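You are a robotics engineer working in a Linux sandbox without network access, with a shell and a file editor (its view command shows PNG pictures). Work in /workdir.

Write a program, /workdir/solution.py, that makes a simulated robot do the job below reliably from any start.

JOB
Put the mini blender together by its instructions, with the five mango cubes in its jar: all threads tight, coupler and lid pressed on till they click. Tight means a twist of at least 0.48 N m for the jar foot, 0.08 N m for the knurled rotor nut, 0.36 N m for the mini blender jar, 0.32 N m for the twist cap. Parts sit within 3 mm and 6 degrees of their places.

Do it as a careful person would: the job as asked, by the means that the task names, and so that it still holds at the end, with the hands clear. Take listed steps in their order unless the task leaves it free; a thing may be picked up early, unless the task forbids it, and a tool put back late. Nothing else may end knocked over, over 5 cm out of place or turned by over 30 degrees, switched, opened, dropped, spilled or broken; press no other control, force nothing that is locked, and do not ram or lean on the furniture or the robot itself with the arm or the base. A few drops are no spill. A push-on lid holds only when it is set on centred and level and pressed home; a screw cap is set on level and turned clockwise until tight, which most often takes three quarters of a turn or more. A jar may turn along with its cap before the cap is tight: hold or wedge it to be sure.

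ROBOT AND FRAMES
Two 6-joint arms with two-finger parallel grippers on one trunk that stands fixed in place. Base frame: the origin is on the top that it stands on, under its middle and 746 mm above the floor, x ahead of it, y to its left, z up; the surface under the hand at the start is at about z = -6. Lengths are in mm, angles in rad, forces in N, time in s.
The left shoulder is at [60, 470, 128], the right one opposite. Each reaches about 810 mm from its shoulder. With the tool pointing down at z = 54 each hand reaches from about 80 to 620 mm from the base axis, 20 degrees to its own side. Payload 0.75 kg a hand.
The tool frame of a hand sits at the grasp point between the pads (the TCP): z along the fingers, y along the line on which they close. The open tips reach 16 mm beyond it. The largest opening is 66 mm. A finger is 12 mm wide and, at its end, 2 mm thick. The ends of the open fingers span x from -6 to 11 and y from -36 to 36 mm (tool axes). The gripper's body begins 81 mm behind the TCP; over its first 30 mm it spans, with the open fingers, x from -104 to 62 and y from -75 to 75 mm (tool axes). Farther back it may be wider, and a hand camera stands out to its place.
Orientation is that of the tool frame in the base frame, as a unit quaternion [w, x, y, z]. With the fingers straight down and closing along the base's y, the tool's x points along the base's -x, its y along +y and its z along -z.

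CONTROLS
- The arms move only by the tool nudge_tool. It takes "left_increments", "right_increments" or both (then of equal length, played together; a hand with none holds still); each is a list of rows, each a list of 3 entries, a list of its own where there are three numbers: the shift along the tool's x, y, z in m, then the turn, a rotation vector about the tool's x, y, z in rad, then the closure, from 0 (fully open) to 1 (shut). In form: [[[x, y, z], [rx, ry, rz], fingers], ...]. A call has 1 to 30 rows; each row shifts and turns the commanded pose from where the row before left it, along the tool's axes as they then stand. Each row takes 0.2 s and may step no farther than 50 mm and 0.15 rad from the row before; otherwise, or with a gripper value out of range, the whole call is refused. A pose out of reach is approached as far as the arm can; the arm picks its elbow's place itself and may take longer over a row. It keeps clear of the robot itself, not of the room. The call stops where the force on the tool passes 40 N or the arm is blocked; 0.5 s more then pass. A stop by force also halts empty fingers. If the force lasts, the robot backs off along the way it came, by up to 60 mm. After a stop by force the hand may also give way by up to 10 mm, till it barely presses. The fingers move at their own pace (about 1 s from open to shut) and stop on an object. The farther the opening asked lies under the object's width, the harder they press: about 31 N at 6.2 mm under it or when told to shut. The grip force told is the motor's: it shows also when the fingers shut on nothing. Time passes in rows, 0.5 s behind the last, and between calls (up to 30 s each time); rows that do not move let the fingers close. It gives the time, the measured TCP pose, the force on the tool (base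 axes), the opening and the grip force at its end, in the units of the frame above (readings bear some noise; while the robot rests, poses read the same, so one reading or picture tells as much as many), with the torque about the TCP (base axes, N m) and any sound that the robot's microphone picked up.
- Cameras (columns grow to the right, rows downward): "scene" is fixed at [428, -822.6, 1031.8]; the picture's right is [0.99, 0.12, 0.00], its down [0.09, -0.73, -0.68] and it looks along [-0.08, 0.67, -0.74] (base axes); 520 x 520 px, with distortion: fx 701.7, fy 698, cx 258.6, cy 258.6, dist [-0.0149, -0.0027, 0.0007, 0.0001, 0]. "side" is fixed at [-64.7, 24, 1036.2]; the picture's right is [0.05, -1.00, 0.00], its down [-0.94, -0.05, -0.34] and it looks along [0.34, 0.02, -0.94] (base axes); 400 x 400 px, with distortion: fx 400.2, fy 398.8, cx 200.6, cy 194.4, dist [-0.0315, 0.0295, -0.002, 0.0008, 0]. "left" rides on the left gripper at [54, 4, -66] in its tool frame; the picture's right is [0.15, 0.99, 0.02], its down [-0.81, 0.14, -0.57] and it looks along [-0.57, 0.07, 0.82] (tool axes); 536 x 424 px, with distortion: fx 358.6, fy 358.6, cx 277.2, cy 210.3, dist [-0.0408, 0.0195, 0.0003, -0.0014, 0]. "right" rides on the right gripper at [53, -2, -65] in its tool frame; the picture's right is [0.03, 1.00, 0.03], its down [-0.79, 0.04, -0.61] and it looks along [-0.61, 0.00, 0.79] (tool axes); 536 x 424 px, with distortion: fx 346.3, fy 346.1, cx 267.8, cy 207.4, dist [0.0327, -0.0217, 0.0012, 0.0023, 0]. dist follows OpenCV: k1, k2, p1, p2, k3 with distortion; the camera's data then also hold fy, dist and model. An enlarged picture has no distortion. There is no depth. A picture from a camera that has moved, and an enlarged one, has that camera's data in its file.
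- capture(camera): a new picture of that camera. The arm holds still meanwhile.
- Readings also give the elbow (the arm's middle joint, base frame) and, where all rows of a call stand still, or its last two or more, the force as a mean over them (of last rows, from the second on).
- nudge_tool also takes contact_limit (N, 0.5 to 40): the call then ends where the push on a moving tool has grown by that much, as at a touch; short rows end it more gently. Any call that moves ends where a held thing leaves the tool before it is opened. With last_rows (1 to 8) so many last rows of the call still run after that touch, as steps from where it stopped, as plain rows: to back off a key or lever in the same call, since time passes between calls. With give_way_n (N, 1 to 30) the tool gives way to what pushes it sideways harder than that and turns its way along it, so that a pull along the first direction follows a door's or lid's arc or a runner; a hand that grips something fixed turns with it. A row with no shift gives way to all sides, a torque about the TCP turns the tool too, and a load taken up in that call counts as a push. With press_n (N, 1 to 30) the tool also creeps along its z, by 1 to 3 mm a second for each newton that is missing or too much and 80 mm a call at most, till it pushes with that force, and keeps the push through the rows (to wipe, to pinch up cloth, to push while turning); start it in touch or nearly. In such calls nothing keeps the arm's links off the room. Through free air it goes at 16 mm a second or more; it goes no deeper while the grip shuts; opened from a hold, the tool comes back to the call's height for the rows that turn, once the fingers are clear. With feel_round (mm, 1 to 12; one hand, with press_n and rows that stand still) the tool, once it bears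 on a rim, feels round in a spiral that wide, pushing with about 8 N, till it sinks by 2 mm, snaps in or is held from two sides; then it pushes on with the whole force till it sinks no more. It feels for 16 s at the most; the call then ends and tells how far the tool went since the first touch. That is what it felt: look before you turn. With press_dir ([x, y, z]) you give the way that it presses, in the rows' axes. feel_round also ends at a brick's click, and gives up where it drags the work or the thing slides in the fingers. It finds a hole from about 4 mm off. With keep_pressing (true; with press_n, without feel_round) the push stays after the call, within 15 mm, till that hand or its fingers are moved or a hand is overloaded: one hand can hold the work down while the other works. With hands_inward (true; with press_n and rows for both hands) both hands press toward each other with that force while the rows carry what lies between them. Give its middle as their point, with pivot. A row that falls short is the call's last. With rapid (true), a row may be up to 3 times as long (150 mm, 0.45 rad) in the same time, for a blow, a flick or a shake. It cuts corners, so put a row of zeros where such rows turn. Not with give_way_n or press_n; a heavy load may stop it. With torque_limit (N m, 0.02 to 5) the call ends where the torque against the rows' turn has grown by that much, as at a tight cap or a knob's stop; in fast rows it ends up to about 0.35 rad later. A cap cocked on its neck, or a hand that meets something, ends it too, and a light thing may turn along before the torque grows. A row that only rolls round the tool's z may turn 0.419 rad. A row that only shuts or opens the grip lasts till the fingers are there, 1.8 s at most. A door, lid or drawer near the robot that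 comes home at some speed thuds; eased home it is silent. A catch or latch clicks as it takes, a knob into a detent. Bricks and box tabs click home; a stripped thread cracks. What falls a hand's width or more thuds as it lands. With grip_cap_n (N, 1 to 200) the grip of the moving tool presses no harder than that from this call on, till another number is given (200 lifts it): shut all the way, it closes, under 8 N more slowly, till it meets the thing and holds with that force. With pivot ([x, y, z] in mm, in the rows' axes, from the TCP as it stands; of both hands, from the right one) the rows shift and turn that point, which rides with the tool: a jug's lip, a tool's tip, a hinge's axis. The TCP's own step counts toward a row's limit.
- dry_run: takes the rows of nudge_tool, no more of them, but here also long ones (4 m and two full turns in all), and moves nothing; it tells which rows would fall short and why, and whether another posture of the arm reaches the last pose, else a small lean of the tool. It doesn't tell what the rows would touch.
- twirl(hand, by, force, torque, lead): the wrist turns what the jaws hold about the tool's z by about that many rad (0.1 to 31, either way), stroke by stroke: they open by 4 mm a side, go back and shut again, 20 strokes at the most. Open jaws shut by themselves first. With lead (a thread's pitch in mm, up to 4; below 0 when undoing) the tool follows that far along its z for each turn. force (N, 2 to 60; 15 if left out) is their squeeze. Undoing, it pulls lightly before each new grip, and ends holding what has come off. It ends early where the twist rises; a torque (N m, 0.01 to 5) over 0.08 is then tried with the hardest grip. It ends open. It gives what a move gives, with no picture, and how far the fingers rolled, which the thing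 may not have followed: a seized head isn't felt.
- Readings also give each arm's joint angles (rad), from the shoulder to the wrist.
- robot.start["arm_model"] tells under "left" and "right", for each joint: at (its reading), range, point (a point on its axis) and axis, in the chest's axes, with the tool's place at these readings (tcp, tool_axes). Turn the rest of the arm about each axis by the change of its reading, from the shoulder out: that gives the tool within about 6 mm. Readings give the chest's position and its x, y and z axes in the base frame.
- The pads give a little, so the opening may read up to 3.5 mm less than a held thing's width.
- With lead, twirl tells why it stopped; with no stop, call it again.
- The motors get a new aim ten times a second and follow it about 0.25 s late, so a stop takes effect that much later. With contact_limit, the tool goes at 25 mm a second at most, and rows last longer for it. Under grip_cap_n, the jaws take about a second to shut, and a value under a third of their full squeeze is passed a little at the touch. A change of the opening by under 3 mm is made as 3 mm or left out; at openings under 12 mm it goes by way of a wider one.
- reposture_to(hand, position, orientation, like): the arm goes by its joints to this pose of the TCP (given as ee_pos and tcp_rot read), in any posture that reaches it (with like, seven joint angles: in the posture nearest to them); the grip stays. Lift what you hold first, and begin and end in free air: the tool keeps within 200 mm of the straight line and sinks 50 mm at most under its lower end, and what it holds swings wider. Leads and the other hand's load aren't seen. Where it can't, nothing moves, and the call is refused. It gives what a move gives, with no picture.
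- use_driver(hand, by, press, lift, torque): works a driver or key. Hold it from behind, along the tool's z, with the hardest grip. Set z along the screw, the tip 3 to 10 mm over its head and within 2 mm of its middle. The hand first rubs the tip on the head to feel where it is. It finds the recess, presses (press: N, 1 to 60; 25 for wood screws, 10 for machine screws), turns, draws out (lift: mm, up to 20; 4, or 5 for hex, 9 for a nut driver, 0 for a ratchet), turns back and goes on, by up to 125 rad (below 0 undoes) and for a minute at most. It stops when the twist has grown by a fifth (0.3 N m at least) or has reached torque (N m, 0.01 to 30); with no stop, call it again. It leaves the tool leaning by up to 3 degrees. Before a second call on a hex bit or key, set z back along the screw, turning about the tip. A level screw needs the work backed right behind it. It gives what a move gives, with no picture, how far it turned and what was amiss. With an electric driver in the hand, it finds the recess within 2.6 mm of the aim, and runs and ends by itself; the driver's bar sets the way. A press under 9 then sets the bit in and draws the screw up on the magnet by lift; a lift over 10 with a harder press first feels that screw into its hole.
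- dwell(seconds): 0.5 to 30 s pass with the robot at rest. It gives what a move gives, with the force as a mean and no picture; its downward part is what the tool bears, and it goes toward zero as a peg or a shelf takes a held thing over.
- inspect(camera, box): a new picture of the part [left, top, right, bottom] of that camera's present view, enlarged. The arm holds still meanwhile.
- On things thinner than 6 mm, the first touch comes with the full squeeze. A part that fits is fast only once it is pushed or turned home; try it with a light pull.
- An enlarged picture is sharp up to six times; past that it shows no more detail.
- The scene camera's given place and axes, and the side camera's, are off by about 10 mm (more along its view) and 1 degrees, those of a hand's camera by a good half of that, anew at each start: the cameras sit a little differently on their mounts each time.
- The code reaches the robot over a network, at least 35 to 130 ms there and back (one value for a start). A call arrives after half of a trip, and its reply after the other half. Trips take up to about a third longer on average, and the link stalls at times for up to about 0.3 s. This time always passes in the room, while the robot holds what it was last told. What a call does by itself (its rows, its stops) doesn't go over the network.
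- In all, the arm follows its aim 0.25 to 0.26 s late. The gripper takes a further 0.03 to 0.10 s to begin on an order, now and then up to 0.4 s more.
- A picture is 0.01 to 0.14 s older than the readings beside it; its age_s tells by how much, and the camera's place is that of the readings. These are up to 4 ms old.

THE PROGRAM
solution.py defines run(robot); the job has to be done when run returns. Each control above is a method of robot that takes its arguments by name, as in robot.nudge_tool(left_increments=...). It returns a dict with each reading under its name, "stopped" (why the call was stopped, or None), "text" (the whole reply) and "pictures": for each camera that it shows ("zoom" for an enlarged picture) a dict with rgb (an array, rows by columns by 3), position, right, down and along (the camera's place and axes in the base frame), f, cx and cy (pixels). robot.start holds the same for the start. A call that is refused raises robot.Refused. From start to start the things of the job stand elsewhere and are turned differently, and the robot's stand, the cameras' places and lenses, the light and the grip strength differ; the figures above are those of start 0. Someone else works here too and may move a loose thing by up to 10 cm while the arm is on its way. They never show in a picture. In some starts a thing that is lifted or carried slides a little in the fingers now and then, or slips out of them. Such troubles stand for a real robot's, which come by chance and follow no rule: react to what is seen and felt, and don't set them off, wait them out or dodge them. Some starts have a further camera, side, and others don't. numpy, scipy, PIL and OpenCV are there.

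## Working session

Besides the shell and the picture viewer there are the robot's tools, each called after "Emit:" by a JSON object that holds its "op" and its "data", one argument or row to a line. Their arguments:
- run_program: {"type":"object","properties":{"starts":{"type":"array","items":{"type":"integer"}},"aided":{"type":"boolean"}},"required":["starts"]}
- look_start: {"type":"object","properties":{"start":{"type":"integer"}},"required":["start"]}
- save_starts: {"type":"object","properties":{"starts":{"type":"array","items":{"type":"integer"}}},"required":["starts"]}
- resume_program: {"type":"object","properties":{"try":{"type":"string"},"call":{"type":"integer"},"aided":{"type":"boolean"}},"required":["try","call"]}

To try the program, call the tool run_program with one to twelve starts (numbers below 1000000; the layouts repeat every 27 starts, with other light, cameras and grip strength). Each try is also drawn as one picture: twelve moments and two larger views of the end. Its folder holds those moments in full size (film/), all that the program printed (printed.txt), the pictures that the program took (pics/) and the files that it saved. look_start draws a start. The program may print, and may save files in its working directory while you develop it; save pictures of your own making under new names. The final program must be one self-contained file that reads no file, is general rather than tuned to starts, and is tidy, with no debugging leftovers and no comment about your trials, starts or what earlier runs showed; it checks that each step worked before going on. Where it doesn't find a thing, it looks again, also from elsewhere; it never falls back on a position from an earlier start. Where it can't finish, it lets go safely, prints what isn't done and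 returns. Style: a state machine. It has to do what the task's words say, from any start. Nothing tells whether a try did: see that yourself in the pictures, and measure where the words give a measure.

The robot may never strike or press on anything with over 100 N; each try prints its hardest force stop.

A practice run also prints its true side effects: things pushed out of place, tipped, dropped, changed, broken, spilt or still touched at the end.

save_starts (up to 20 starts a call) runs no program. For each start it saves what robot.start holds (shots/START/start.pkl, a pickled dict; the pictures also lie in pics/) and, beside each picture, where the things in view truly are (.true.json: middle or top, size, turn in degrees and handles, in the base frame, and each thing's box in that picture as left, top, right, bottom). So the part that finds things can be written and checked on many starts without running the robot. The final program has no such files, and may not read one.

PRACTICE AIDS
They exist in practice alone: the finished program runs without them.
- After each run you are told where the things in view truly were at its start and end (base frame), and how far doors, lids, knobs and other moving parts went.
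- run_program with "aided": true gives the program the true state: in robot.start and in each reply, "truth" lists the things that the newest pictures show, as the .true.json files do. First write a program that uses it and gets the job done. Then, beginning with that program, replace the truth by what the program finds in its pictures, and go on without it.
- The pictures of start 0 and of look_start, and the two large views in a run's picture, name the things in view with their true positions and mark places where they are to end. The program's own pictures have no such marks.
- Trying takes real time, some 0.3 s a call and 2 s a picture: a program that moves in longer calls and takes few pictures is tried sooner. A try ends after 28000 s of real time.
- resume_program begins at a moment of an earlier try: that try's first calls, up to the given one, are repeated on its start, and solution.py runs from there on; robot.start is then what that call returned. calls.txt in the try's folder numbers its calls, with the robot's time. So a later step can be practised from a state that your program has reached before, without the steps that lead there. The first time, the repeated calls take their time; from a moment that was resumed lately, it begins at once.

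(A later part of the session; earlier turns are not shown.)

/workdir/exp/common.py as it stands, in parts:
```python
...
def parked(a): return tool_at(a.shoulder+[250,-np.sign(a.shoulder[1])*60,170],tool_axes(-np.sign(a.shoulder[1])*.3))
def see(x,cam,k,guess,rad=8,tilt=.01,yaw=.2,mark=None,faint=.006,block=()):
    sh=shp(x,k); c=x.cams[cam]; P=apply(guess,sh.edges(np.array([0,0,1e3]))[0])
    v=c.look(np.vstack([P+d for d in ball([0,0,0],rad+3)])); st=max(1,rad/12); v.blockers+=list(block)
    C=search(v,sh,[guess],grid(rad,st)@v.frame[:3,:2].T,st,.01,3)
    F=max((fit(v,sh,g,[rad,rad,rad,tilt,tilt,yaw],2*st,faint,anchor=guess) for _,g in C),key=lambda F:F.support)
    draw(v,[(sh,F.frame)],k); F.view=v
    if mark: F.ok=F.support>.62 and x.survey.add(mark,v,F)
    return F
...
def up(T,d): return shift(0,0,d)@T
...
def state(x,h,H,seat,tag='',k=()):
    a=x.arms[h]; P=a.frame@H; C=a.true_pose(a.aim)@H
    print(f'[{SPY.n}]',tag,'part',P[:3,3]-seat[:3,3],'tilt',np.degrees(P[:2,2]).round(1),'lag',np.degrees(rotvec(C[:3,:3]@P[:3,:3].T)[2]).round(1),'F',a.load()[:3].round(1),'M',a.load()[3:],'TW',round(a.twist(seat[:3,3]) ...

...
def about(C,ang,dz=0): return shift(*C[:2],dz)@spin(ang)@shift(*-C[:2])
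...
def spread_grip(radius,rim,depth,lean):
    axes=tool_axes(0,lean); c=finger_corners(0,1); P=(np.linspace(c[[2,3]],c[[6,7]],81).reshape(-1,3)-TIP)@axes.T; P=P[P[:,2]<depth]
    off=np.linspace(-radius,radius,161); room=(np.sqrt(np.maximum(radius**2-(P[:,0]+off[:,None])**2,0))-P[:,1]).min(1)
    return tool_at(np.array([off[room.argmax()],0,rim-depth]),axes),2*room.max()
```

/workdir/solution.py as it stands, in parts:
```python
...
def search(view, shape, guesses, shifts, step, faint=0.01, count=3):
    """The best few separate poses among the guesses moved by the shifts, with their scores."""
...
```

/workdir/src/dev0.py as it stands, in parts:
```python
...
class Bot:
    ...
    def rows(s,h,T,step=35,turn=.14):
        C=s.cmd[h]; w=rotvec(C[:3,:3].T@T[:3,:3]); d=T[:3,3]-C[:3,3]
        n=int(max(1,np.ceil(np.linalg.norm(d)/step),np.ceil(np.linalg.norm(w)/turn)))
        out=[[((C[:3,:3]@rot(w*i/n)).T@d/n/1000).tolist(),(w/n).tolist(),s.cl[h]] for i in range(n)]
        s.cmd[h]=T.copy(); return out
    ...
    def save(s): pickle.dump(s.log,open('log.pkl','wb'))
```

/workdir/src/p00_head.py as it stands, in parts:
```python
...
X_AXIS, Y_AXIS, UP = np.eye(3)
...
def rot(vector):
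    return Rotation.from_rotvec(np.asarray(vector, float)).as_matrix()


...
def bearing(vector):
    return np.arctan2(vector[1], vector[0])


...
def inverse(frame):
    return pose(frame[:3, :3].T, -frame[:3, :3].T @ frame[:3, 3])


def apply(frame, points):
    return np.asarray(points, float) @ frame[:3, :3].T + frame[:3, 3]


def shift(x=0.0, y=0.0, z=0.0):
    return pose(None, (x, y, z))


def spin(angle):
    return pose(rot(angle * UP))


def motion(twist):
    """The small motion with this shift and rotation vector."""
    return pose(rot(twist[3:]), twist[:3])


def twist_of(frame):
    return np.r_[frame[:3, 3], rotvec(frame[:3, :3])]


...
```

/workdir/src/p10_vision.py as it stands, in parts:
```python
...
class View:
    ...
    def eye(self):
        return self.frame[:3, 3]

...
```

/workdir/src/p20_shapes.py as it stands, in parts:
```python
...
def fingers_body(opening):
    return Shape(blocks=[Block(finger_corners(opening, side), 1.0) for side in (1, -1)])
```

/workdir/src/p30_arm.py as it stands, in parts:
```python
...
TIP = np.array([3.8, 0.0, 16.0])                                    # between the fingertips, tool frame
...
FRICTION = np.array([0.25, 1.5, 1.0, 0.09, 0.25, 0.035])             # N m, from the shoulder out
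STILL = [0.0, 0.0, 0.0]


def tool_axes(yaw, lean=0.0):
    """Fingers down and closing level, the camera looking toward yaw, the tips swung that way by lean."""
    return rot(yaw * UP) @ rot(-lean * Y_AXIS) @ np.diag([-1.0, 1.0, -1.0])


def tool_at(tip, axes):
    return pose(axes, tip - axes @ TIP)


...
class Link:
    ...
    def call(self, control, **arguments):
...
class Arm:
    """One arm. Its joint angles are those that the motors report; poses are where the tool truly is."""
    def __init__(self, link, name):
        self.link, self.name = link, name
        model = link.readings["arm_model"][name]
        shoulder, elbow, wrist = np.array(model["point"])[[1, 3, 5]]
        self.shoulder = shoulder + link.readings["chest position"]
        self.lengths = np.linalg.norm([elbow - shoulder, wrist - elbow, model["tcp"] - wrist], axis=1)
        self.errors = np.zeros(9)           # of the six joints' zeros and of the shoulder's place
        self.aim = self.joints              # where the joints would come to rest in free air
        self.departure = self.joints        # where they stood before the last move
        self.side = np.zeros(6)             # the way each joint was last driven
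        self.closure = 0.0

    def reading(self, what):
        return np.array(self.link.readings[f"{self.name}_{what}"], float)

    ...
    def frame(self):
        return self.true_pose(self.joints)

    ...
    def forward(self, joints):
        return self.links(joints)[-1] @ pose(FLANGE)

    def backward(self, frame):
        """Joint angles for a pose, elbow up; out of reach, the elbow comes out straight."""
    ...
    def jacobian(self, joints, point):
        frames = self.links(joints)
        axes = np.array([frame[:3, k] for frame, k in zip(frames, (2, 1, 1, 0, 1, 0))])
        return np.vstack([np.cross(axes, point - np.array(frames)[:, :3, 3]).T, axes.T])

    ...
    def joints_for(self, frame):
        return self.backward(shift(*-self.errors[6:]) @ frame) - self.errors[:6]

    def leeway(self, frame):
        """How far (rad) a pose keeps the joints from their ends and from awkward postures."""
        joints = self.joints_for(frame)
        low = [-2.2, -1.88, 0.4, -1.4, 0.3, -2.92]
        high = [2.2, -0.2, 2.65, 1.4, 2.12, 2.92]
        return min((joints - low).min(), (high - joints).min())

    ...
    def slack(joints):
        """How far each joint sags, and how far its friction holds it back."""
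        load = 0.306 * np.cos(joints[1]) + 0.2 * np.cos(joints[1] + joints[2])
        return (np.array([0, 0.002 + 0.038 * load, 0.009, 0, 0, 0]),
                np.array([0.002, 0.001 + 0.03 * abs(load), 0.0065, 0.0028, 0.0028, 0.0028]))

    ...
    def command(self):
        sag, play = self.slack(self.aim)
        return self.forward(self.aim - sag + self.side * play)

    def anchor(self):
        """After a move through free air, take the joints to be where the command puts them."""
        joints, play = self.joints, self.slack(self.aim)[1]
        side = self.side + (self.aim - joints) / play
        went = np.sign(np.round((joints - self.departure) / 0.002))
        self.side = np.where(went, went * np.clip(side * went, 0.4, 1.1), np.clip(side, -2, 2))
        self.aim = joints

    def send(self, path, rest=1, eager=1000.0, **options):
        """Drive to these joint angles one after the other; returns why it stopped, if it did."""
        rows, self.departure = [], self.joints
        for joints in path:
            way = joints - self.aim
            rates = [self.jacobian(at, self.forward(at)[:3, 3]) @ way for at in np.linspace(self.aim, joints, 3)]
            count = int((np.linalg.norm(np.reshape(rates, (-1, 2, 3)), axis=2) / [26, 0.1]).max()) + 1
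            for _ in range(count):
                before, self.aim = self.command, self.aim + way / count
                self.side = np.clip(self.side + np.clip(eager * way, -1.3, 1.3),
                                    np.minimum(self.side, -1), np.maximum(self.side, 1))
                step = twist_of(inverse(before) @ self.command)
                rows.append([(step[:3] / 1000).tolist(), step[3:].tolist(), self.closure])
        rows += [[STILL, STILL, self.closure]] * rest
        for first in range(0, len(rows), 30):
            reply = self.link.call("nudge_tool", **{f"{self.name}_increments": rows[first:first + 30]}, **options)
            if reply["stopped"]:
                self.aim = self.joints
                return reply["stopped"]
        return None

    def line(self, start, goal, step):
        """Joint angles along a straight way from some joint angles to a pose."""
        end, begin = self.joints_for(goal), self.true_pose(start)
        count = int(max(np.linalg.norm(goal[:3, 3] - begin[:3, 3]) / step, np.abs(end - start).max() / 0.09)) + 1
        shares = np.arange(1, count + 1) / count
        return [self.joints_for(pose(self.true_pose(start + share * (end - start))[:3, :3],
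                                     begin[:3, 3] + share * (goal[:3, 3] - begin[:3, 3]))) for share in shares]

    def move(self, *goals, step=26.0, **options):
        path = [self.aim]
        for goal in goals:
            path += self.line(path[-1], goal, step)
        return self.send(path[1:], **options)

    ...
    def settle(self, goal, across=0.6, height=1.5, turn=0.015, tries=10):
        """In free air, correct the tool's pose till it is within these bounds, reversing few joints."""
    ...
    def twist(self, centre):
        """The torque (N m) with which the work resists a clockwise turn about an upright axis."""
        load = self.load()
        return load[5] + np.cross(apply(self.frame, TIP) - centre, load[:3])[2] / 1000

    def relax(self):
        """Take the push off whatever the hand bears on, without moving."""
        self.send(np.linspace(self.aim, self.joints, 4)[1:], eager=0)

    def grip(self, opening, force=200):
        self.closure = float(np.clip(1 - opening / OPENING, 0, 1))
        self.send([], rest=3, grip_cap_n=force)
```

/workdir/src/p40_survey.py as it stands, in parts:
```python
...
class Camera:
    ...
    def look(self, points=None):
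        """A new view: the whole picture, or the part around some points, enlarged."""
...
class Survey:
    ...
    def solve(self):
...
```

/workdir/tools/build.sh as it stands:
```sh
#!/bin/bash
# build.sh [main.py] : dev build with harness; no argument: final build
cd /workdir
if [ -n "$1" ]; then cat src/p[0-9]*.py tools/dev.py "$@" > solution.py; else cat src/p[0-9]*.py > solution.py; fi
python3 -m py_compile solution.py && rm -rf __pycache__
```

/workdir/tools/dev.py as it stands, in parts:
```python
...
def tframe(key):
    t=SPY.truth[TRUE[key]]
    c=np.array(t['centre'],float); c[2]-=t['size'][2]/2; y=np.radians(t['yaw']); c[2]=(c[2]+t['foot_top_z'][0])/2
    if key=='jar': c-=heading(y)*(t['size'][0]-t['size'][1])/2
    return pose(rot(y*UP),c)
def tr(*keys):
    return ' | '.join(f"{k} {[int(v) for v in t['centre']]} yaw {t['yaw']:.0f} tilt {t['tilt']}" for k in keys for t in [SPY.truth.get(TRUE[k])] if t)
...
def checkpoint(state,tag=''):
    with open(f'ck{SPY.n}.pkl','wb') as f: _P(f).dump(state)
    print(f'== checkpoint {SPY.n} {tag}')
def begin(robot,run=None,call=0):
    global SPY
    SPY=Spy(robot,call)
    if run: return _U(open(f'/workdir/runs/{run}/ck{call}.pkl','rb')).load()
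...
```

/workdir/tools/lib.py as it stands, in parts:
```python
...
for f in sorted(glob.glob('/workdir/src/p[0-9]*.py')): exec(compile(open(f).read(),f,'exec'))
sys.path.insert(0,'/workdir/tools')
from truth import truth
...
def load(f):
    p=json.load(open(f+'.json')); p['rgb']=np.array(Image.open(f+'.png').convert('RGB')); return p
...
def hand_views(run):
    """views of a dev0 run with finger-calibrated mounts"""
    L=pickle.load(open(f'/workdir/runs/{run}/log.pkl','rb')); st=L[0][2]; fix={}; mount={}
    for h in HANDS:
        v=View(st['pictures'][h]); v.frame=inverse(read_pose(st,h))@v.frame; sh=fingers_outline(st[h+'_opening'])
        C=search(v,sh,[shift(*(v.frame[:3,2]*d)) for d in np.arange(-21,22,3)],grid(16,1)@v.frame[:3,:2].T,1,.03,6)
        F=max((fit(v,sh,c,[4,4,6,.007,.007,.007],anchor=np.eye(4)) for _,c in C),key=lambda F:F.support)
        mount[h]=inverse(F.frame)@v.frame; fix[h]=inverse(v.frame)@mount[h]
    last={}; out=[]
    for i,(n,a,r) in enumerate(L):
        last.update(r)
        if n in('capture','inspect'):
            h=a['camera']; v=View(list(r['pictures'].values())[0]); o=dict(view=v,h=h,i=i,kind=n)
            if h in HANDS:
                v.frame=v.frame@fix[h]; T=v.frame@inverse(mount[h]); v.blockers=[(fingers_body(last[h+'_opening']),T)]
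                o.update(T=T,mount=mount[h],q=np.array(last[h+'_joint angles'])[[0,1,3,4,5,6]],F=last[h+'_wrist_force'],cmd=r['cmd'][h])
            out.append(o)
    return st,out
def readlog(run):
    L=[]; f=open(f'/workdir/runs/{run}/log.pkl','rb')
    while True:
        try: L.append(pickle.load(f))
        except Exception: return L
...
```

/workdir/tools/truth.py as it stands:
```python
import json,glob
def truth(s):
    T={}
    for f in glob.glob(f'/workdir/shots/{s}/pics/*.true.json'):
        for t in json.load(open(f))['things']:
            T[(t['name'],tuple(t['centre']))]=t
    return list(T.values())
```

View /tmp/m.png

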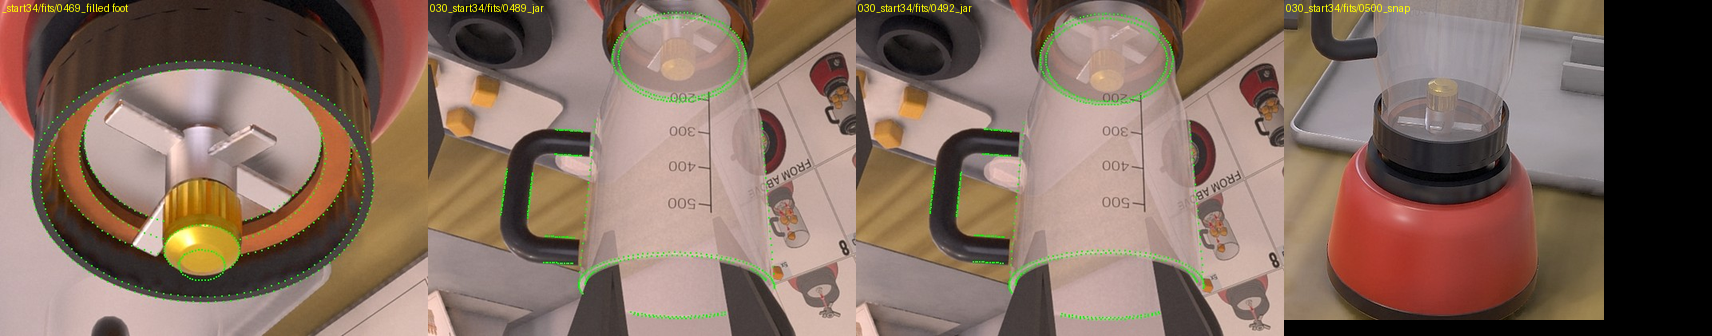

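```bash
cd /workdir && python3 - <<'E'
p='src/p30_arm.py'; s=open(p).read()
s=s.replace('''STILL = [0.0, 0.0, 0.0]
''','''STIFFNESS = np.array([43, 265, 227, 10.4, 37, 10.4])                # N m per rad
STILL = [0.0, 0.0, 0.0]
''')
s=s.replace('''        self.closure = 0.0

''','''        self.lead = np.zeros(6)             # how far the command lies beyond the aim, to push
        self.closure = 0.0

''',1)
s=s.replace("return self.forward(self.aim - sag + self.side * play)","return self.forward(self.aim - sag + self.side * play + self.lead)")
a=s.index('    def send('); b=s.index('    def line(')
s=s[:a]+'''    def send(self, path, rest=1, eager=1000.0, press=0.0, at=STILL, **options):
        """Drive to these joint angles one after the other, pressing down (N) at a point.

        Returns why the arm stopped, if it did."""
        rows, self.departure = [], self.joints
        for joints in path:
            way = joints - self.aim
            more = -press / 1000 * self.jacobian(joints + self.errors[:6], at)[2] / STIFFNESS - self.lead
            rates = [self.jacobian(via, self.forward(via)[:3, 3]) @ (way + more) for via in np.linspace(self.aim, joints, 3)]
            count = int((np.linalg.norm(np.reshape(rates, (-1, 2, 3)), axis=2) / [26, 0.1]).max()) + 1
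            for _ in range(count):
                before, self.aim, self.lead = self.command, self.aim + way / count, self.lead + more / count
                self.side = np.clip(self.side + np.clip(eager * way, -1.3, 1.3),
                                    np.minimum(self.side, -1), np.maximum(self.side, 1))
                step = twist_of(inverse(before) @ self.command)
                rows.append([(step[:3] / 1000).tolist(), step[3:].tolist(), self.closure])
        rows += [[STILL, STILL, self.closure]] * rest
        for first in range(0, len(rows), 30):
            reply = self.link.call("nudge_tool", **{f"{self.name}_increments": rows[first:first + 30]}, **options)
            if reply["stopped"]:
                self.aim, self.lead = self.joints, np.zeros(6)
                return reply["stopped"]
        return None

'''+s[b:]
open(p,'w').write(s)
E
echo "Arm.lead=np.zeros(6)" >> tools/dev.py
cat > exp/e20.py <<'E'
def run(robot):
    x=begin(robot,'030_start34',492); s=x.survey.scale; h='right'; a=x.arms[h]; H,T,seat=x.H,x.T,x.seat; C=seat[:3,3]; x.cams['side'].look()
    a.move(up(T,1),step=2); state(x,h,H,seat,'down',['jar'])
    T=a.frame
    for f in (6,12): a.send([a.joints_for(T)],eager=0,press=f,at=C); state(x,h,H,seat,f,['jar','base'])
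    C=(T@H)[:3,3]; total=0; az=bearing(C-a.shoulder)
    for k in range(5):
        for t in range(30,321,30):
            G=about(C,-np.radians(t))@T
            if a.leeway(G)<0: break
            a.move(G,press=12,at=C); total+=30; state(x,h,H,seat,total,['jar','base'])
            if a.twist(C)>.5: break
        done=a.twist(C)>.5
        a.relax(); a.grip(a.opening-14); a.anchor(); a.move(up(a.frame,8),step=4); print(tr('jar','base'))
        if done: break
        F=see(x,'left','jar',shift(*(C-tframe('jar')[:3,3])[:2])@tframe('jar'),8,.01,.1,block=[(fingers_body(a.opening),a.frame)]); C=F.frame[:3,3]; x.cams['side'].look()
        G,o=spread_grip(41.2*s,130*s,28,.25)
        for yaw in np.arange(1.5,0,-.05):
            T=shift(*C)@spin(az+yaw)@G
            if a.leeway(up(T,6))>0: break
        a.closure=1-(o-16)/66; a.move(up(shift(*C)@spin(az)@G,6),up(T,6)); a.move(T); a.settle(T); a.grip(66); a.send([],rest=2); T=a.frame; H=inverse(T)@F.frame; print('regrip',yaw,o,a.opening,C-seat[:3,3])
        a.send([a.joints],eager=0,press=12,at=C)
    a.move(up(a.frame,10)@shift(0,0,-40)); checkpoint(x,'jar turned')
E
sed -i "s/'M',a.load()\[3:\],//" exp/common.py; bash tools/build.sh exp/common.py exp/e20.py
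```

```text
(no output)
```

Emit:
{"op": "resume_program", "data": {
  "try": "030_start34",
  "call": 492,
  "aided": true
}}

```text
start 34: the program ran to its end; ended at 870 s after 12 calls; force stops 0; side effects: none; picture: runs/031_start34/film.png
truly, at the start (base frame, mm): mini blender base middle [294.0, -11.0, 39.0], turned 177.0 degrees; four-winged rotor middle [276.0, 337.0, 2.0], turned 75.0 degrees; sealing ring middle [427.0, 283.0, 20.0], turned 52.0 degrees; mango cube middle [159.0, -295.0, 12.0], turned 159.0 degrees; mango cube middle [176.0, -244.0, 12.0], turned -73.0 degrees; mango cube middle [216.0, -302.0, 12.0], turned 142.0 degrees; mango cube middle [225.0, -244.0, 12.0], turned -2.0 degrees; mango cube middle [54.0, -276.0, 1.0], turned -156.0 degrees; drive coupler middle [250.0, 180.0, 2.0], turned -131.0 degrees; jar foot middle [408.0, 184.0, 19.0], turned -74.0 degrees; knurled rotor nut middle [263.0, 254.0, 2.0], turned -76.0 degrees; mini blender jar middle [354.0, -190.0, 60.0], turned 122.0 degrees; mini blender lid middle [209.0, -168.0, 10.0], turned 120.0 degrees; twist cap middle [342.0, -320.0, 8.0], turned 164.0 degrees; mini blender leaflet middle [547.0, -38.0, 114.0], turned -99.0 degrees; blender jar tray middle [263.0, -228.0, -3.0], turned -95.0 degrees
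truly, at the end (base frame, mm): mini blender base middle [286.0, -9.0, 39.0], turned 133.0 degrees; four-winged rotor middle [285.0, -9.0, 111.0], turned 82.0 degrees; sealing ring middle [286.0, -10.0, 102.0], turned -14.0 degrees; mango cube middle [159.0, -295.0, 12.0], turned 159.0 degrees; mango cube middle [176.0, -244.0, 12.0], turned -73.0 degrees; mango cube middle [217.0, -301.0, 12.0], turned 142.0 degrees; mango cube middle [226.0, -244.0, 12.0], turned -2.0 degrees; mango cube middle [54.0, -276.0, 1.0], turned -156.0 degrees; jar foot middle [286.0, -9.0, 101.0], turned 128.0 degrees; knurled rotor nut middle [286.0, -9.0, 127.0], turned -78.0 degrees; mini blender jar middle [290.0, 10.0, 171.0], turned 76.0 degrees; mini blender lid middle [210.0, -168.0, 10.0], turned 120.0 degrees; twist cap middle [342.0, -320.0, 8.0], turned 165.0 degrees; mini blender leaflet middle [547.0, -38.0, 114.0], turned -99.0 degrees; blender jar tray middle [263.0, -227.0, -3.0], turned -95.0 degrees; blender parts tray middle [341.0, 243.0, 4.0], turned -103.0 degrees
[494] down part [-1.26 -0.02  3.15] tilt [-0.1 -0.2] lag 0.1 F [-1.5 -0.6 -3.8] TW 0.02 o 50.0 jar [267, -16, 173] yaw -161 tilt 0
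[495] 6 part [-0.02 -2.65  4.09] tilt [-1.8  0.6] lag -0.2 F [-1.6 -0.2  1.5] TW 0.03 o 50.3 jar [265, -17, 173] yaw -161 tilt 1 | base [285, -9, 39] yaw 134 tilt 1
[496] 12 part [ 2.13 -5.36  5.28] tilt [-3.2  1.4] lag -0.1 F [-4.8 -0.7  5.5] TW -0.21 o 50.5 jar [265, -17, 173] yaw -161 tilt 1 | base [285, -9, 40] yaw 134 tilt 1
[497] 30 part [-2.47 -6.72  4.51] tilt [-1.8  1.6] lag -0.0 F [-5.  -2.4  7.2] TW -0.31 o 50.7 jar [263, -8, 173] yaw 169 tilt 2 | base [285, -9, 40] yaw 134 tilt 1
[498] 60 part [-5.78 -4.83  3.82] tilt [-0.4  1.2] lag -0.8 F [-3.5 -3.6  6.2] TW -0.06 o 50.9 jar [268, 1, 173] yaw 140 tilt 1 | base [285, -9, 40] yaw 134 tilt 1
[499] 90 part [-8.31 -2.59  3.54] tilt [0.8 0.7] lag -1.6 F [-3.3 -8.4 11.2] TW 0.41 o 51.2 jar [276, 7, 173] yaw 111 tilt 1 | base [285, -9, 40] yaw 134 tilt 1
[500] 120 part [-14.7    0.93   4.29] tilt [ 3.2 -0.4] lag -0.2 F [ 0.1 -5.1  6.6] TW 0.53 o 51.8 jar [286, 8, 173] yaw 79 tilt 1 | base [285, -9, 40] yaw 134 tilt 1
jar [290, 10, 171] yaw 76 tilt 0 | base [286, -9, 39] yaw 133 tilt 0
== checkpoint 504 jar turned
```

```bash
cd /workdir && head -8 runs/031_start34/printed.txt | cut -c1-200
```

```text
[494] down part [-1.26 -0.02  3.15] tilt [-0.1 -0.2] lag 0.1 F [-1.5 -0.6 -3.8] TW 0.02 o 50.0 jar [267, -16, 173] yaw -161 tilt 0
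[495] 6 part [-0.02 -2.65  4.09] tilt [-1.8  0.6] lag -0.2 F [-1.6 -0.2  1.5] TW 0.03 o 50.3 jar [265, -17, 173] yaw -161 tilt 1 | base [285, -9, 39] yaw 134 tilt 1
[496] 12 part [ 2.13 -5.36  5.28] tilt [-3.2  1.4] lag -0.1 F [-4.8 -0.7  5.5] TW -0.21 o 50.5 jar [265, -17, 173] yaw -161 tilt 1 | base [285, -9, 40] yaw 134 tilt 1
[497] 30 part [-2.47 -6.72  4.51] tilt [-1.8  1.6] lag -0.0 F [-5.  -2.4  7.2] TW -0.31 o 50.7 jar [263, -8, 173] yaw 169 tilt 2 | base [285, -9, 40] yaw 134 tilt 1
[498] 60 part [-5.78 -4.83  3.82] tilt [-0.4  1.2] lag -0.8 F [-3.5 -3.6  6.2] TW -0.06 o 50.9 jar [268, 1, 173] yaw 140 tilt 1 | base [285, -9, 40] yaw 134 tilt 1
[499] 90 part [-8.31 -2.59  3.54] tilt [0.8 0.7] lag -1.6 F [-3.3 -8.4 11.2] TW 0.41 o 51.2 jar [276, 7, 173] yaw 111 tilt 1 | base [285, -9, 40] yaw 134 tilt 1
[500] 120 part [-14.7    0.93   4.29] tilt [ 3.2 -0.4] lag -0.2 F [ 0.1 -5.1  6.6] TW 0.53 o 51.8 jar [286, 8, 173] yaw 79 tilt 1 | base [285, -9, 40] yaw 134 tilt 1
jar [290, 10, 171] yaw 76 tilt 0 | base [286, -9, 39] yaw 133 tilt 0
```

```bash
cd /workdir && cat >> tools/lib.py <<'E'
import types
class X: pass
Arm.lead=np.zeros(6)
def loadck(run,n):
    class U(pickle.Unpickler):
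        def persistent_load(s,p): return None if p=='robot' else globals()[p]
    return U(open(f'/workdir/runs/{run}/ck{n}.pkl','rb')).load()
def replay(x,h,run):
    """yields n, commanded joints, joints, torques"""
    a=x.arms[h]; C=a.command
    for n,name,k,r in readlog(run):
        x.link.readings.update(r)
        if h+'_increments' not in k: continue
        for row in k[h+'_increments']: C=C@motion(np.r_[np.array(row[0])*1000,row[1]])
        q=a.joints; tool=a.forward(q+a.errors[:6]); told=np.r_[a.reading('wrist_force')*1e-3,a.reading('torque')]
        yield n,a.backward(C),q,a.jacobian(q+a.errors[:6],apply(tool,-a.lengths[2]*UP)).T@told
E
python3 - <<'E'
import sys; sys.path.insert(0,'tools')
from lib import *
for ck,n,run in(('026',467,'030'),('030',492,'031')):
    x=loadck(ck+'_start34',n)
    for n,c,q,t in replay(x,'right',run+'_start34'):
        if n>492: print(n,q,((c-q)*1000).round(0),t,x.arms['right'].reading('wrist_force'))
E
```

```text
493 [ 0.95 -0.83  0.63  0.48  1.72 -1.31] [ -3. -37. -17.  -2.   3.   3.] [-0.22  3.8   0.24  0.1   0.26  0.02] [12.  15.3  3.9]
494 [ 0.95 -0.83  0.65  0.48  1.71 -1.32] [ -3. -35. -17.   2.   2.   4.] [0.55 3.87 0.19 0.13 0.14 0.01] [10.7 16.3  3.5]
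495 [ 0.95 -0.83  0.66  0.48  1.7  -1.33] [ -5. -34. -17.   2.   1.   3.] [-0.31  3.57 -0.18  0.05  0.24 -0.03] [13.1 16.5  5. ]
496 [ 0.95 -0.83  0.67  0.48  1.69 -1.33] [ -5. -38. -11.   0.   0.   4.] [-0.18  3.05 -0.44  0.11  0.19 -0.01] [12.4 16.1  5.4]
497 [ 0.95 -0.83  0.68  0.48  1.68 -1.33] [ -5. -39.  -5.   3.  -3.  -8.] [ 0.19  3.31 -0.29 -0.39  0.67  0.1 ] [12.8 17.6  6.5]
498 [ 0.95 -0.85  0.7   0.47  1.67 -1.33] [ -5. -29. -12.   4.  -0. -11.] [ 0.63  2.03 -0.82 -0.49  0.67  0.17] [10.6 16.3  7.9]
499 [ 0.95 -0.86  0.72  0.48  1.66 -1.33] [ -6. -22. -14.   4.   0. -15.] [ 0.22  0.8  -1.34 -0.64  0.87  0.24] [10.4 14.6 10. ]
501 [ 0.96 -0.96  0.88  0.44  1.46 -1.14] [ -6. -21.  -9.  -5.   3.  -6.] [ 0.3   1.12 -1.43 -0.01  0.79  0.22] [ 9.2 13.5  8.7]
502 [ 0.99 -1.03  1.    0.38  1.3  -0.9 ] [ -7. -21.  -7.  -7.  -1.   2.] [ 0.39  0.71 -1.78 -0.04  0.64  0.09] [ 7.7 12.4  8.5]
503 [ 1.03 -1.09  1.09  0.26  1.16 -0.61] [ -8. -22.  -5.  -5.   0.   4.] [-0.05  1.7  -1.42  0.01  0.64  0.06] [ 8.3 12.7  6.9]
504 [ 1.07 -1.13  1.15  0.1   1.06 -0.28] [ -9. -14. -18.  -6.  13.   9.] [ 0.03  1.2  -1.9  -0.02  0.56 -0.04] [ 7.4 13.   7.9]
505 [ 1.12 -1.13  1.16 -0.09  1.04  0.09] [ -9. -16. -12.  -9.   7.  14.] [ 0.71  1.43 -0.78  0.07  0.5   0.  ] [2.9 9.6 4.1]
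506 [ 1.18 -1.12  1.13 -0.27  1.08  0.45] [-11.   3. -21.  -4.  13.  12.] [-0.03 -1.44  0.07  0.22  0.2  -0.03] [-1.7 -4.9  0.6]
507 [ 1.22 -1.08  1.07 -0.43  1.19  0.78] [-13.   4. -24.   1.  14.   8.] [-0.28 -1.94 -0.42 -0.06  0.03 -0.07] [-1.  -4.8  1.5]
508 [ 1.26 -1.02  0.99 -0.52  1.33  1.05] [-12.  10. -33.   0.  22.  15.] [-0.   -2.06 -0.32 -0.09 -0.09 -0.17] [-1.6 -6.   0.8]
509 [ 1.28 -0.93  0.85 -0.58  1.51  1.29] [-10.   5. -25.  -1.  15.   6.] [-0.27 -2.29 -0.45 -0.04 -0.13 -0.12] [-1.2 -6.9  0.7]
510 [ 1.28 -0.83  0.67 -0.61  1.71  1.48] [-10.   3. -23.  -1.  13.   5.] [-0.69 -1.72 -0.28 -0.    0.13 -0.13] [-0.3 -6.   0.6]
511 [ 1.28 -0.7   0.45 -0.62  1.92  1.65] [-17.  17. -46.  -5.  27.  -2.] [ 0.27 -3.03 -0.87 -0.11 -0.19 -0.01] [ -3.6 -10.9  -0.5]
494 [ 0.95 -0.84  0.69  0.48  1.68 -1.34] [  0. -22. -10.  -5.   1.  -5.] [ 0.57  3.78 -0.14 -0.28  0.52  0.05] [12.3 18.3  5.4]
495 [ 0.96 -0.85  0.7   0.45  1.67 -1.33] [-12.  -7.  -2. -19.   4.  -7.] [ 0.75  0.8  -1.67  0.34  0.33  0.03] [10.1 16.4  9.7]
496 [ 0.97 -0.86  0.7   0.42  1.67 -1.33] [-22.  12.   3. -38.   9. -14.] [ 2.04 -3.11 -3.54  0.56  0.47  0.2 ] [ 5.8 15.3 16.3]
497 [ 1.01 -1.03  0.99  0.32  1.33 -0.86] [-18.   8.  11. -31.   5. -23.] [ 1.55 -2.59 -3.89  0.75  0.57  0.32] [ 5.1 13.7 15.6]
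498 [ 1.08 -1.11  1.11  0.07  1.12 -0.26] [ -9.   1.  20. -15.  -0.   1.] [ 0.78 -1.55 -3.49  0.17  0.56  0.03] [ 5.2 12.8 13.5]
499 [ 1.17 -1.1   1.1  -0.25  1.14  0.42] [ 2. 19. 19.  2.  7. 39.] [-0.11 -4.76 -4.78 -0.07  0.81 -0.26] [ 4.2  8.6 18.8]
500 [ 1.24 -1.    0.93 -0.45  1.4   1.03] [12. 22. 16. 13. -1. 23.] [-1.04 -6.17 -3.1   0.36  0.27 -0.18] [ 0.9 -5.3 11.2]
501 [ 1.24 -0.99  0.91 -0.45  1.42  1.03] [  2. -12.  -1.  -6. -16.  -2.] [-0.45  1.27  2.41 -0.19 -0.17  0.02] [ -2.6 -10.4  -9.5]
502 [ 1.24 -0.99  0.91 -0.45  1.41  1.03] [ -2.  -9.   0.  -7. -11.  -2.] [ 0.26  0.16  1.34 -0.09 -0.23 -0.03] [-3.1 -7.9 -5.9]
503 [ 1.24 -0.98  0.87 -0.45  1.44  1.02] [-2.  1. -6. -3. -7. -3.] [-0.09 -1.06  1.19 -0.07 -0.23 -0.  ] [ -3.9 -12.4  -6.2]
504 [ 1.28 -0.98  0.73 -0.46  1.58  0.99] [-3. -7. -9. -6. -3. -1.] [-0.05  0.03  1.01 -0.04 -0.23  0.01] [-2.1 -7.8 -6.3]
```

```bash
cd /workdir && python3 - <<'E'
import sys; sys.path.insert(0,'tools')
from lib import *
for ck,n,run,n0 in(('026',467,'030',495),('030',492,'031',0),('024',438,'025',460)):
    x=loadck(ck+'_start34',n); a=x.arms['right']
    for n,c,q,t in replay(x,'right',run+'_start34'):
        if n<=n0 or (run=='025' and n>472): continue
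        tool=a.forward(q); W=apply(tool,-200*UP); J=a.jacobian(q,W); tau=-STIFFNESS*(c-q+a.slack(q)[0])
        R=rot(-q[0]*UP); Mw=np.linalg.solve(J[3:,3:].T,tau[3:]); Fw=np.linalg.solve(J[:3,:3].T/1000,tau[:3]-J[3:,:3].T@Mw)
        print(n,'Mw',R@Mw,'Mread',R@a.reading('torque'),'Fw',(R@Fw).round(1),'Fread',(R@a.reading('wrist_force')).round(1),'r',(R@(tool[:3,3]-W)).round(0))
E
```

```text
496 Mw [-0.01 -0.03  0.03] Mread [0.09 0.16 0.12] Fw [24.1  0.4  1.9] Fread [20.3 -0.7  5.4] r [   4.   92. -178.]
497 Mw [-0.02  0.15 -0.02] Mread [-0.43  0.62  0.21] Fw [37.9  0.5  9.1] Fread [21.8 -0.2  6.5] r [   5.   91. -178.]
498 Mw [-0.03  0.06 -0.1 ] Mread [-0.52  0.65  0.14] Fw [10.8  0.7 -0.2] Fread [19.4  0.9  7.9] r [   6.   91. -178.]
499 Mw [-0.02  0.07 -0.14] Mread [-0.67  0.86  0.16] Fw [-2.6  0.8 -3.7] Fread [17.9  0.  10. ] r [   7.   91. -178.]
501 Mw [ 0.06 -0.06 -0.09] Mread [-0.02  0.8   0.18] Fw [ 4.6  0.8 -0.1] Fread [16.3  0.2  8.7] r [  35.   85. -177.]
502 Mw [0.07 0.01 0.05] Mread [-0.04  0.62  0.17] Fw [8.6 0.5 2. ] Fread [14.6  0.4  8.5] r [  59.   71. -177.]
503 Mw [ 0.05 -0.02  0.06] Mread [0.02 0.63 0.14] Fw [11.   0.7  2.7] Fread [15.2 -0.5  6.9] r [  80.   47. -177.]
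504 Mw [ 0.06 -0.48  0.09] Mread [-0.01  0.55  0.12] Fw [-12.1   0.7  -8.1] Fread [15.  -0.3  7.9] r [  94.   18. -175.]
505 Mw [ 0.1  -0.25  0.24] Mread [0.07 0.5  0.03] Fw [-2.5  0.4 -3.2] Fread [9.9 1.5 4.1] r [  97.  -15. -174.]
506 Mw [ 0.05 -0.41  0.29] Mread [0.22 0.23 0.12] Fw [-32.1   0.4 -10. ] Fread [-5.2 -0.3  0.6] r [  91.  -48. -172.]
507 Mw [-0.01 -0.45  0.3 ] Mread [-0.06  0.04  0.04] Fw [-37.9   0.6 -12.7] Fread [-4.9 -0.7  1.5] r [  75.  -77. -169.]
508 Mw [-0.02 -0.64  0.55] Mread [-0.09 -0.01  0.17] Fw [-59.9  -0.1 -22.1] Fread [-6.2 -0.3  0.8] r [  53.  -97. -167.]
509 Mw [-0.02 -0.43  0.36] Mread [-0.06 -0.06  0.16] Fw [-50.8   0.1 -17.8] Fread [-7.  -0.9  0.7] r [  25. -109. -166.]
510 Mw [-0.04 -0.38  0.33] Mread [-0.01  0.17  0.04] Fw [-56.6   0.2 -20.5] Fread [-5.8 -1.4  0.6] r [  -3. -113. -165.]
511 Mw [-0.08 -0.83  0.54] Mread [-0.15 -0.14  0.11] Fw [-184.6    0.3  -79.8] Fread [-11.5   0.4  -0.5] r [ -29. -109. -165.]
494 Mw [ 0.06 -0.02 -0.07] Mread [-0.31  0.47  0.19] Fw [4.8 0.1 0. ] Fread [22.   0.6  5.4] r [   5.   92. -178.]
495 Mw [ 0.22 -0.1  -0.12] Mread [0.32 0.31 0.17] Fw [-0.4  1.3  4.9] Fread [19.2  1.1  9.7] r [   7.   86. -181.]
496 Mw [ 0.43 -0.21 -0.24] Mread [0.55 0.52 0.11] Fw [-15.8   2.4   6.4] Fread [15.9  3.8 16.3] r [   9.   80. -183.]
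497 Mw [ 0.33 -0.11 -0.19] Mread [0.74 0.56 0.15] Fw [ 2.9  2.1 15.3] Fread [14.3  3.  15.6] r [  57.   60. -182.]
498 Mw [ 0.16 -0.    0.09] Mread [0.17 0.55 0.13] Fw [19.7  0.7 22.1] Fread [13.7  1.4 13.5] r [  87.   13. -180.]
499 Mw [-0.02 -0.15  0.49] Mread [-0.06  0.84  0.1 ] Fw [ 1.5 -1.4 21. ] Fread [ 9.6 -0.5 18.8] r [  84.  -45. -176.]
500 Mw [-0.14  0.14  0.16] Mread [0.35 0.35 0.17] Fw [-4.8 -1.4 19. ] Fread [-4.7 -2.6 11.2] r [  46.  -86. -174.]
501 Mw [ 0.08  0.52 -0.26] Mread [-0.19 -0.18  0.  ] Fw [8.5 0.4 8.7] Fread [-10.7  -0.9  -9.5] r [  44.  -86. -175.]
502 Mw [ 0.09  0.37 -0.18] Mread [-0.1  -0.21  0.09] Fw [7.  0.6 8.8] Fread [-8.5  0.4 -5.9] r [  45.  -86. -175.]
503 Mw [ 0.05  0.22 -0.13] Mread [-0.07 -0.22  0.07] Fw [-13.4   0.5   1.8] Fread [-13.   -0.3  -6.2] r [  45.  -87. -175.]
504 Mw [ 0.08  0.11 -0.05] Mread [-0.06 -0.22  0.07] Fw [-11.1   0.4  -2.3] Fread [-8.1 -0.2 -6.3] r [  41.  -89. -175.]
461 Mw [ 0.09 -0.06 -0.07] Mread [0.03 0.31 0.03] Fw [12.7  0.5 -0.7] Fread [20.8 -0.4  7.9] r [  -3.  -13. -200.]
462 Mw [ 0.06 -0.11 -0.  ] Mread [0.02 0.3  0.  ] Fw [-3.3  0.2 -7.7] Fread [17.6  0.3 10.6] r [  -2.  -13. -200.]
463 Mw [0.04 0.14 0.03] Mread [0.04 0.36 0.  ] Fw [21.8  0.1  8.9] Fread [13.9 -0.4  8.6] r [  -1.  -13. -200.]
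464 Mw [0.06 0.16 0.04] Mread [0.1  0.38 0.  ] Fw [15.5 -0.   7.3] Fread [15.  -0.9 11.2] r [  -0.  -13. -200.]
465 Mw [0.03 0.17 0.03] Mread [0.01 0.39 0.01] Fw [13.6  0.1  8.5] Fread [14.   0.7 13.4] r [   1.  -13. -200.]
466 Mw [0.04 0.18 0.03] Mread [0.08 0.35 0.01] Fw [20.5  0.  14.4] Fread [13.  -0.5 15. ] r [   3.  -13. -200.]
467 Mw [0.05 0.05 0.03] Mread [0.11 0.26 0.04] Fw [2.4 0.  6.1] Fread [12.2 -0.6 15.4] r [   4.  -13. -200.]
470 Mw [ 0.02 -0.23  0.2 ] Mread [ 0.13 -0.2   0.13] Fw [-10.2  -1.4   0. ] Fread [ 4.5 -2.1 11.9] r [   5.  -15. -199.]
471 Mw [-0.01 -0.17  0.15] Mread [0.03 0.17 0.08] Fw [-10.7  -1.5  -0.1] Fread [11.  -2.4 16.1] r [   4.  -18. -199.]
472 Mw [0.02 0.14 0.02] Mread [ 0.07 -0.26  0.09] Fw [-29.   -0.9  -2.6] Fread [-6.9 -2.3 12.3] r [   0.  -20. -199.]
```

```bash
cd /workdir && grep -H "begin(robot" runs/0{16,17,18,21,22,23,24,25,27,30,31}_start34/solution.py | grep "x=begin" | sed 's/solution.py://' | cut -c1-70; cat > /tmp/k.py <<'E'
import sys,re; sys.path.insert(0,'/workdir/tools')
from lib import *
D=[]
for run,h in(('016','left'),('017','left'),('018','left'),('025','right'),('027','right'),('030','right'),('031','right')):
    m=re.search(r"x=begin\(robot,'(\w+)',(\d+)",open(f'runs/{run}_start34/solution.py').read()); x=loadck(m[1],int(m[2])); a=x.arms[h]
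    for n,c,q,t in replay(x,h,run+'_start34'):
        if q[2]<.35: continue
        tool=a.forward(q+a.errors[:6]); J=a.jacobian(q+a.errors[:6],tool[:3,3])*np.array([1e-3]*3+[1]*3)[:,None]; w=np.r_[a.reading('wrist_force'),a.reading('torque')]
        D.append((int(run),c-q,J,w,q,a.jacobian(q+a.errors[:6],apply(tool,-200*UP))))
pickle.dump(D,open('/tmp/D.pkl','wb'))
im=np.full((700,1200,3),255,np.uint8)
for j in range(6):
    L=np.array([d[1][j] for d in D]); T=np.array([-(d[2].T@d[3])[j] for d in D]); print(j,np.polyfit(L,T,1),1/np.polyfit(T,L,1)[0],L.min(),L.max(),T.min(),T.max())
    for l,t,d in zip(L,T,D): cv2.circle(im,(int(400*(j%3)+200+l/abs(L).max()*180),int(350*(j//3)+175-t/abs(T).max()*160)),2,(255,0,0) if d[0]<20 else (0,0,255) if d[0]<31 else (0,160,0),-1)
Image.fromarray(im).save('/tmp/m.png')
E
python3 /tmp/k.py
```

```text
runs/016_start34/    x=begin(robot,'015_start34',99); h='left'; a=x.ar
runs/017_start34/    x=begin(robot,'016_start34',127); h='left'; a=x.a
runs/018_start34/    x=begin(robot,'017_start34',142); h='left'; a=x.a
runs/021_start34/    x=begin(robot,'020_start34',193); h='left'; a=x.a
runs/022_start34/    x=begin(robot,'021_start34',228); h='left'; a=x.a
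runs/023_start34/    x=begin(robot,'021_start34',228); h='left'; a=x.a
runs/024_start34/    x=begin(robot,'023_start34',401); h='left'; a=x.a
runs/025_start34/    x=begin(robot,'024_start34',438); a=x.arms['left'
runs/027_start34/    x=begin(robot,'026_start34',467); s=x.survey.scal
runs/030_start34/    x=begin(robot,'026_start34',467); s=x.survey.scal
runs/031_start34/    x=begin(robot,'030_start34',492); s=x.survey.scal
0 [47.05  0.32] 337.63724808498205 -0.023612965800691388 0.020367885379526163 -1.9702289233363142 2.468580151449447
1 [123.61   2.81] 253.8053727686914 -0.04214951386625021 0.041414079822303884 -4.288820326323843 12.062445534943894
2 [87.58  2.6 ] 437.438332687319 -0.05976495796681358 0.020230928738738108 -4.816692109031257 8.203286304901093
3 [43.39  0.04] 86.76800625867699 -0.03759999469248787 0.01601570858066144 -2.4887608340179894 1.3709322346640689
4 [-40.15   0.76] -1882.7846260570534 -0.015768368904675478 0.03253208811185049 -3.70951755651626 4.279324827879229
5 [ 8.96 -0.01] 9.633919211476487 -0.02253185943656333 0.0845666892626391 -0.318329107836266 0.8055014665149566
```

View /tmp/m.png

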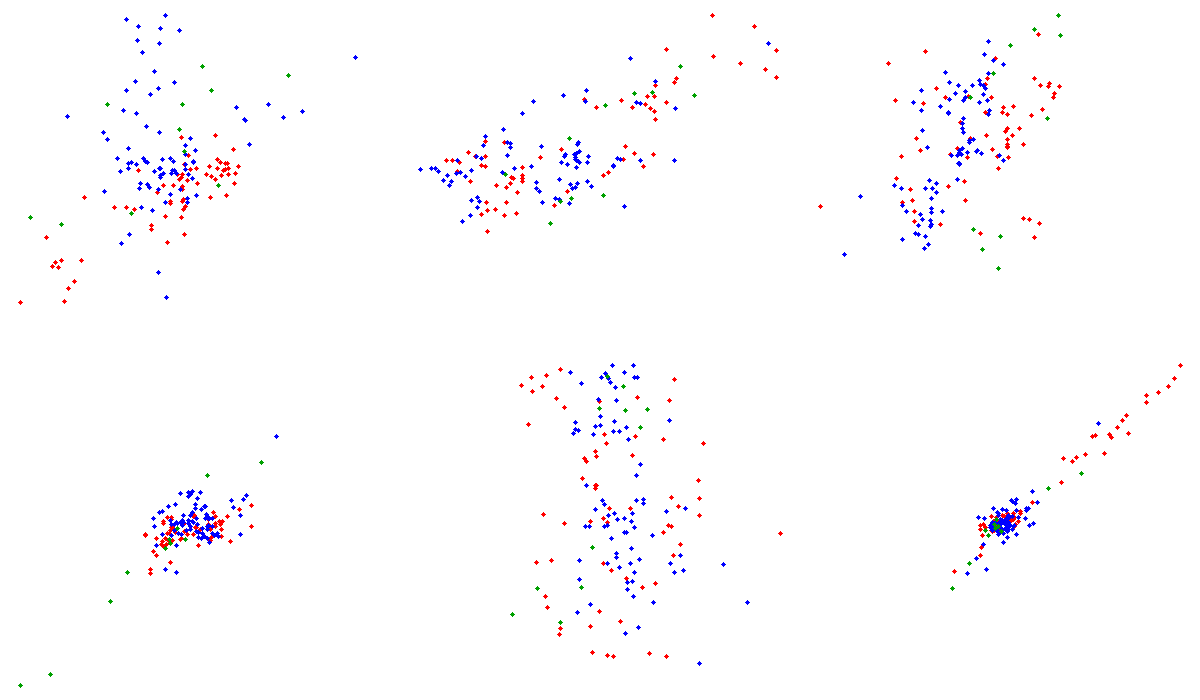

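```bash
cd /workdir && cat > /tmp/k2.py <<'E'
import sys,re; sys.path.insert(0,'/workdir/tools')
from lib import *
from scipy.optimize import minimize
D=pickle.load(open('/tmp/D.pkl','rb'))
L=np.array([d[1]+Arm.slack(d[4])[0] for d in D]); J=np.array([d[2] for d in D]); W=np.array([d[3] for d in D]); Jw=np.array([d[5] for d in D])*np.array([1e-3]*3+[1]*3)[:,None]
Jb=Jw.copy(); Jb[:,3:,:3]=0
for name,Jn in(('split',Jb),('wrist',Jw)):
  N=np.linalg.inv(Jn).transpose(0,2,1)
  def nll(p):
    K,sr,pl,sw=np.exp(p[:24]).reshape(4,6); s0=np.exp(p[24:26]).repeat(3); g=p[26:32]*.01
    A=np.concatenate([np.tile(np.eye(6),(len(L),1,1)),-J.transpose(0,2,1)/K[:,None]],1)*sw
    B=np.concatenate([N*sr,np.tile(np.diag(g),(len(L),1,1))],1)
    S=A@A.transpose(0,2,1)+B@B.transpose(0,2,1)+np.diag(np.r_[s0,pl]**2); y=np.c_[W,L]
    return (np.linalg.slogdet(S)[1]+16*np.log(1+(y*np.linalg.solve(S,y[...,None])[...,0]).sum(1)/4)).sum()/2
  p=np.r_[np.log([60,200,200,60,60,10, .1,1,1,.08,.25,.02, .003,.012,.008,.003,.004,.003, 2,2,6,.2,.2,.2,.5,.02]),0,0,0,0,0,0]
  r=minimize(nll,p,method='L-BFGS-B'); print(name,r.fun); np.set_printoptions(precision=4); print(np.exp(r.x[:24]).reshape(4,6),np.exp(r.x[24:26]),r.x[26:]*10)
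E
python3 /tmp/k2.py
```

```text
split -3122.9699697194887
[[   31.0996   242.4342 82008.734     76.4936    48.755      9.4887]
 [    0.3289     1.6667     0.8872     0.0067     0.2395     0.0645]
 [    0.0018     0.0062     0.0111     0.0014     0.0061     0.0001]
 [    0.0619     0.5572     5.0208     0.0891     0.0916     0.0983]] [0.0019 0.0396] [-0.4606 -9.2783 -7.3793 -4.1752 -1.8484 -9.1312]
wrist -3138.7951505254314
[[      65.2278      229.7107 11089455.1465      101.0167       38.6238        8.8757]
 [       0.1981        1.7955        0.7575        0.0823        0.2653        0.0016]
 [       0.0001        0.0063        0.0094        0.0044        0.005         0.0008]
 [       0.5812        0.8023        4.8339        0.0014        0.0447        0.1213]] [0.0005 0.0344] [ 2.93   -9.0449 -9.4625 -1.4331 -2.6282 -3.0433]
```

```bash
cd /workdir && sed -i 's/STIFFNESS = np.array(\[43, 265, 227, 10.4, 37, 10.4\]) /STIFFNESS = np.array([70, 240, 220, 70, 50, 9.5])    /' src/p30_arm.py && cat > exp/e21.py <<'E'
def run(robot):
    begin(robot); x=X(); rng=np.random.default_rng(0); D=[]
    a=x.arms['right']; a.move(parked(a)); a=x.arms['left']; a.closure=1; P=np.array([130,30,25.]); az=bearing(P-a.shoulder)
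    for yaw,lean in((0,0),(0,.5),(1.4,.5)):
        T=tool_at(P,tool_axes(az+yaw,lean)); a.move(up(T,150) if not D else T,T); a.move(up(T,-45),step=4,contact_limit=8); q=a.joints; a.relax()
        J=a.jacobian(q,apply(a.frame,TIP))[:3]/1000
        for i in range(22):
            fz=rng.uniform(10,20); f=np.r_[rng.uniform(-.25,.25,2)*fz,-fz]; a.side=np.zeros(6)+0*a.side if False else a.side
            if a.send([q+J.T@f/STIFFNESS],eager=0,rest=3): break
            D.append(dict(c=a.backward(a.command),q=a.joints,f=f,w=np.r_[a.reading('wrist_force'),a.reading('torque')],T=a.frame,J=a.jacobian(a.joints,apply(a.frame,TIP)),lean=(yaw,lean)))
        a.relax(); a.move(T)
    a.move(up(T,100)); pickle.dump(D,open('k.pkl','wb'))
E
bash tools/build.sh exp/common.py exp/e21.py
```

```text
(no output)
```

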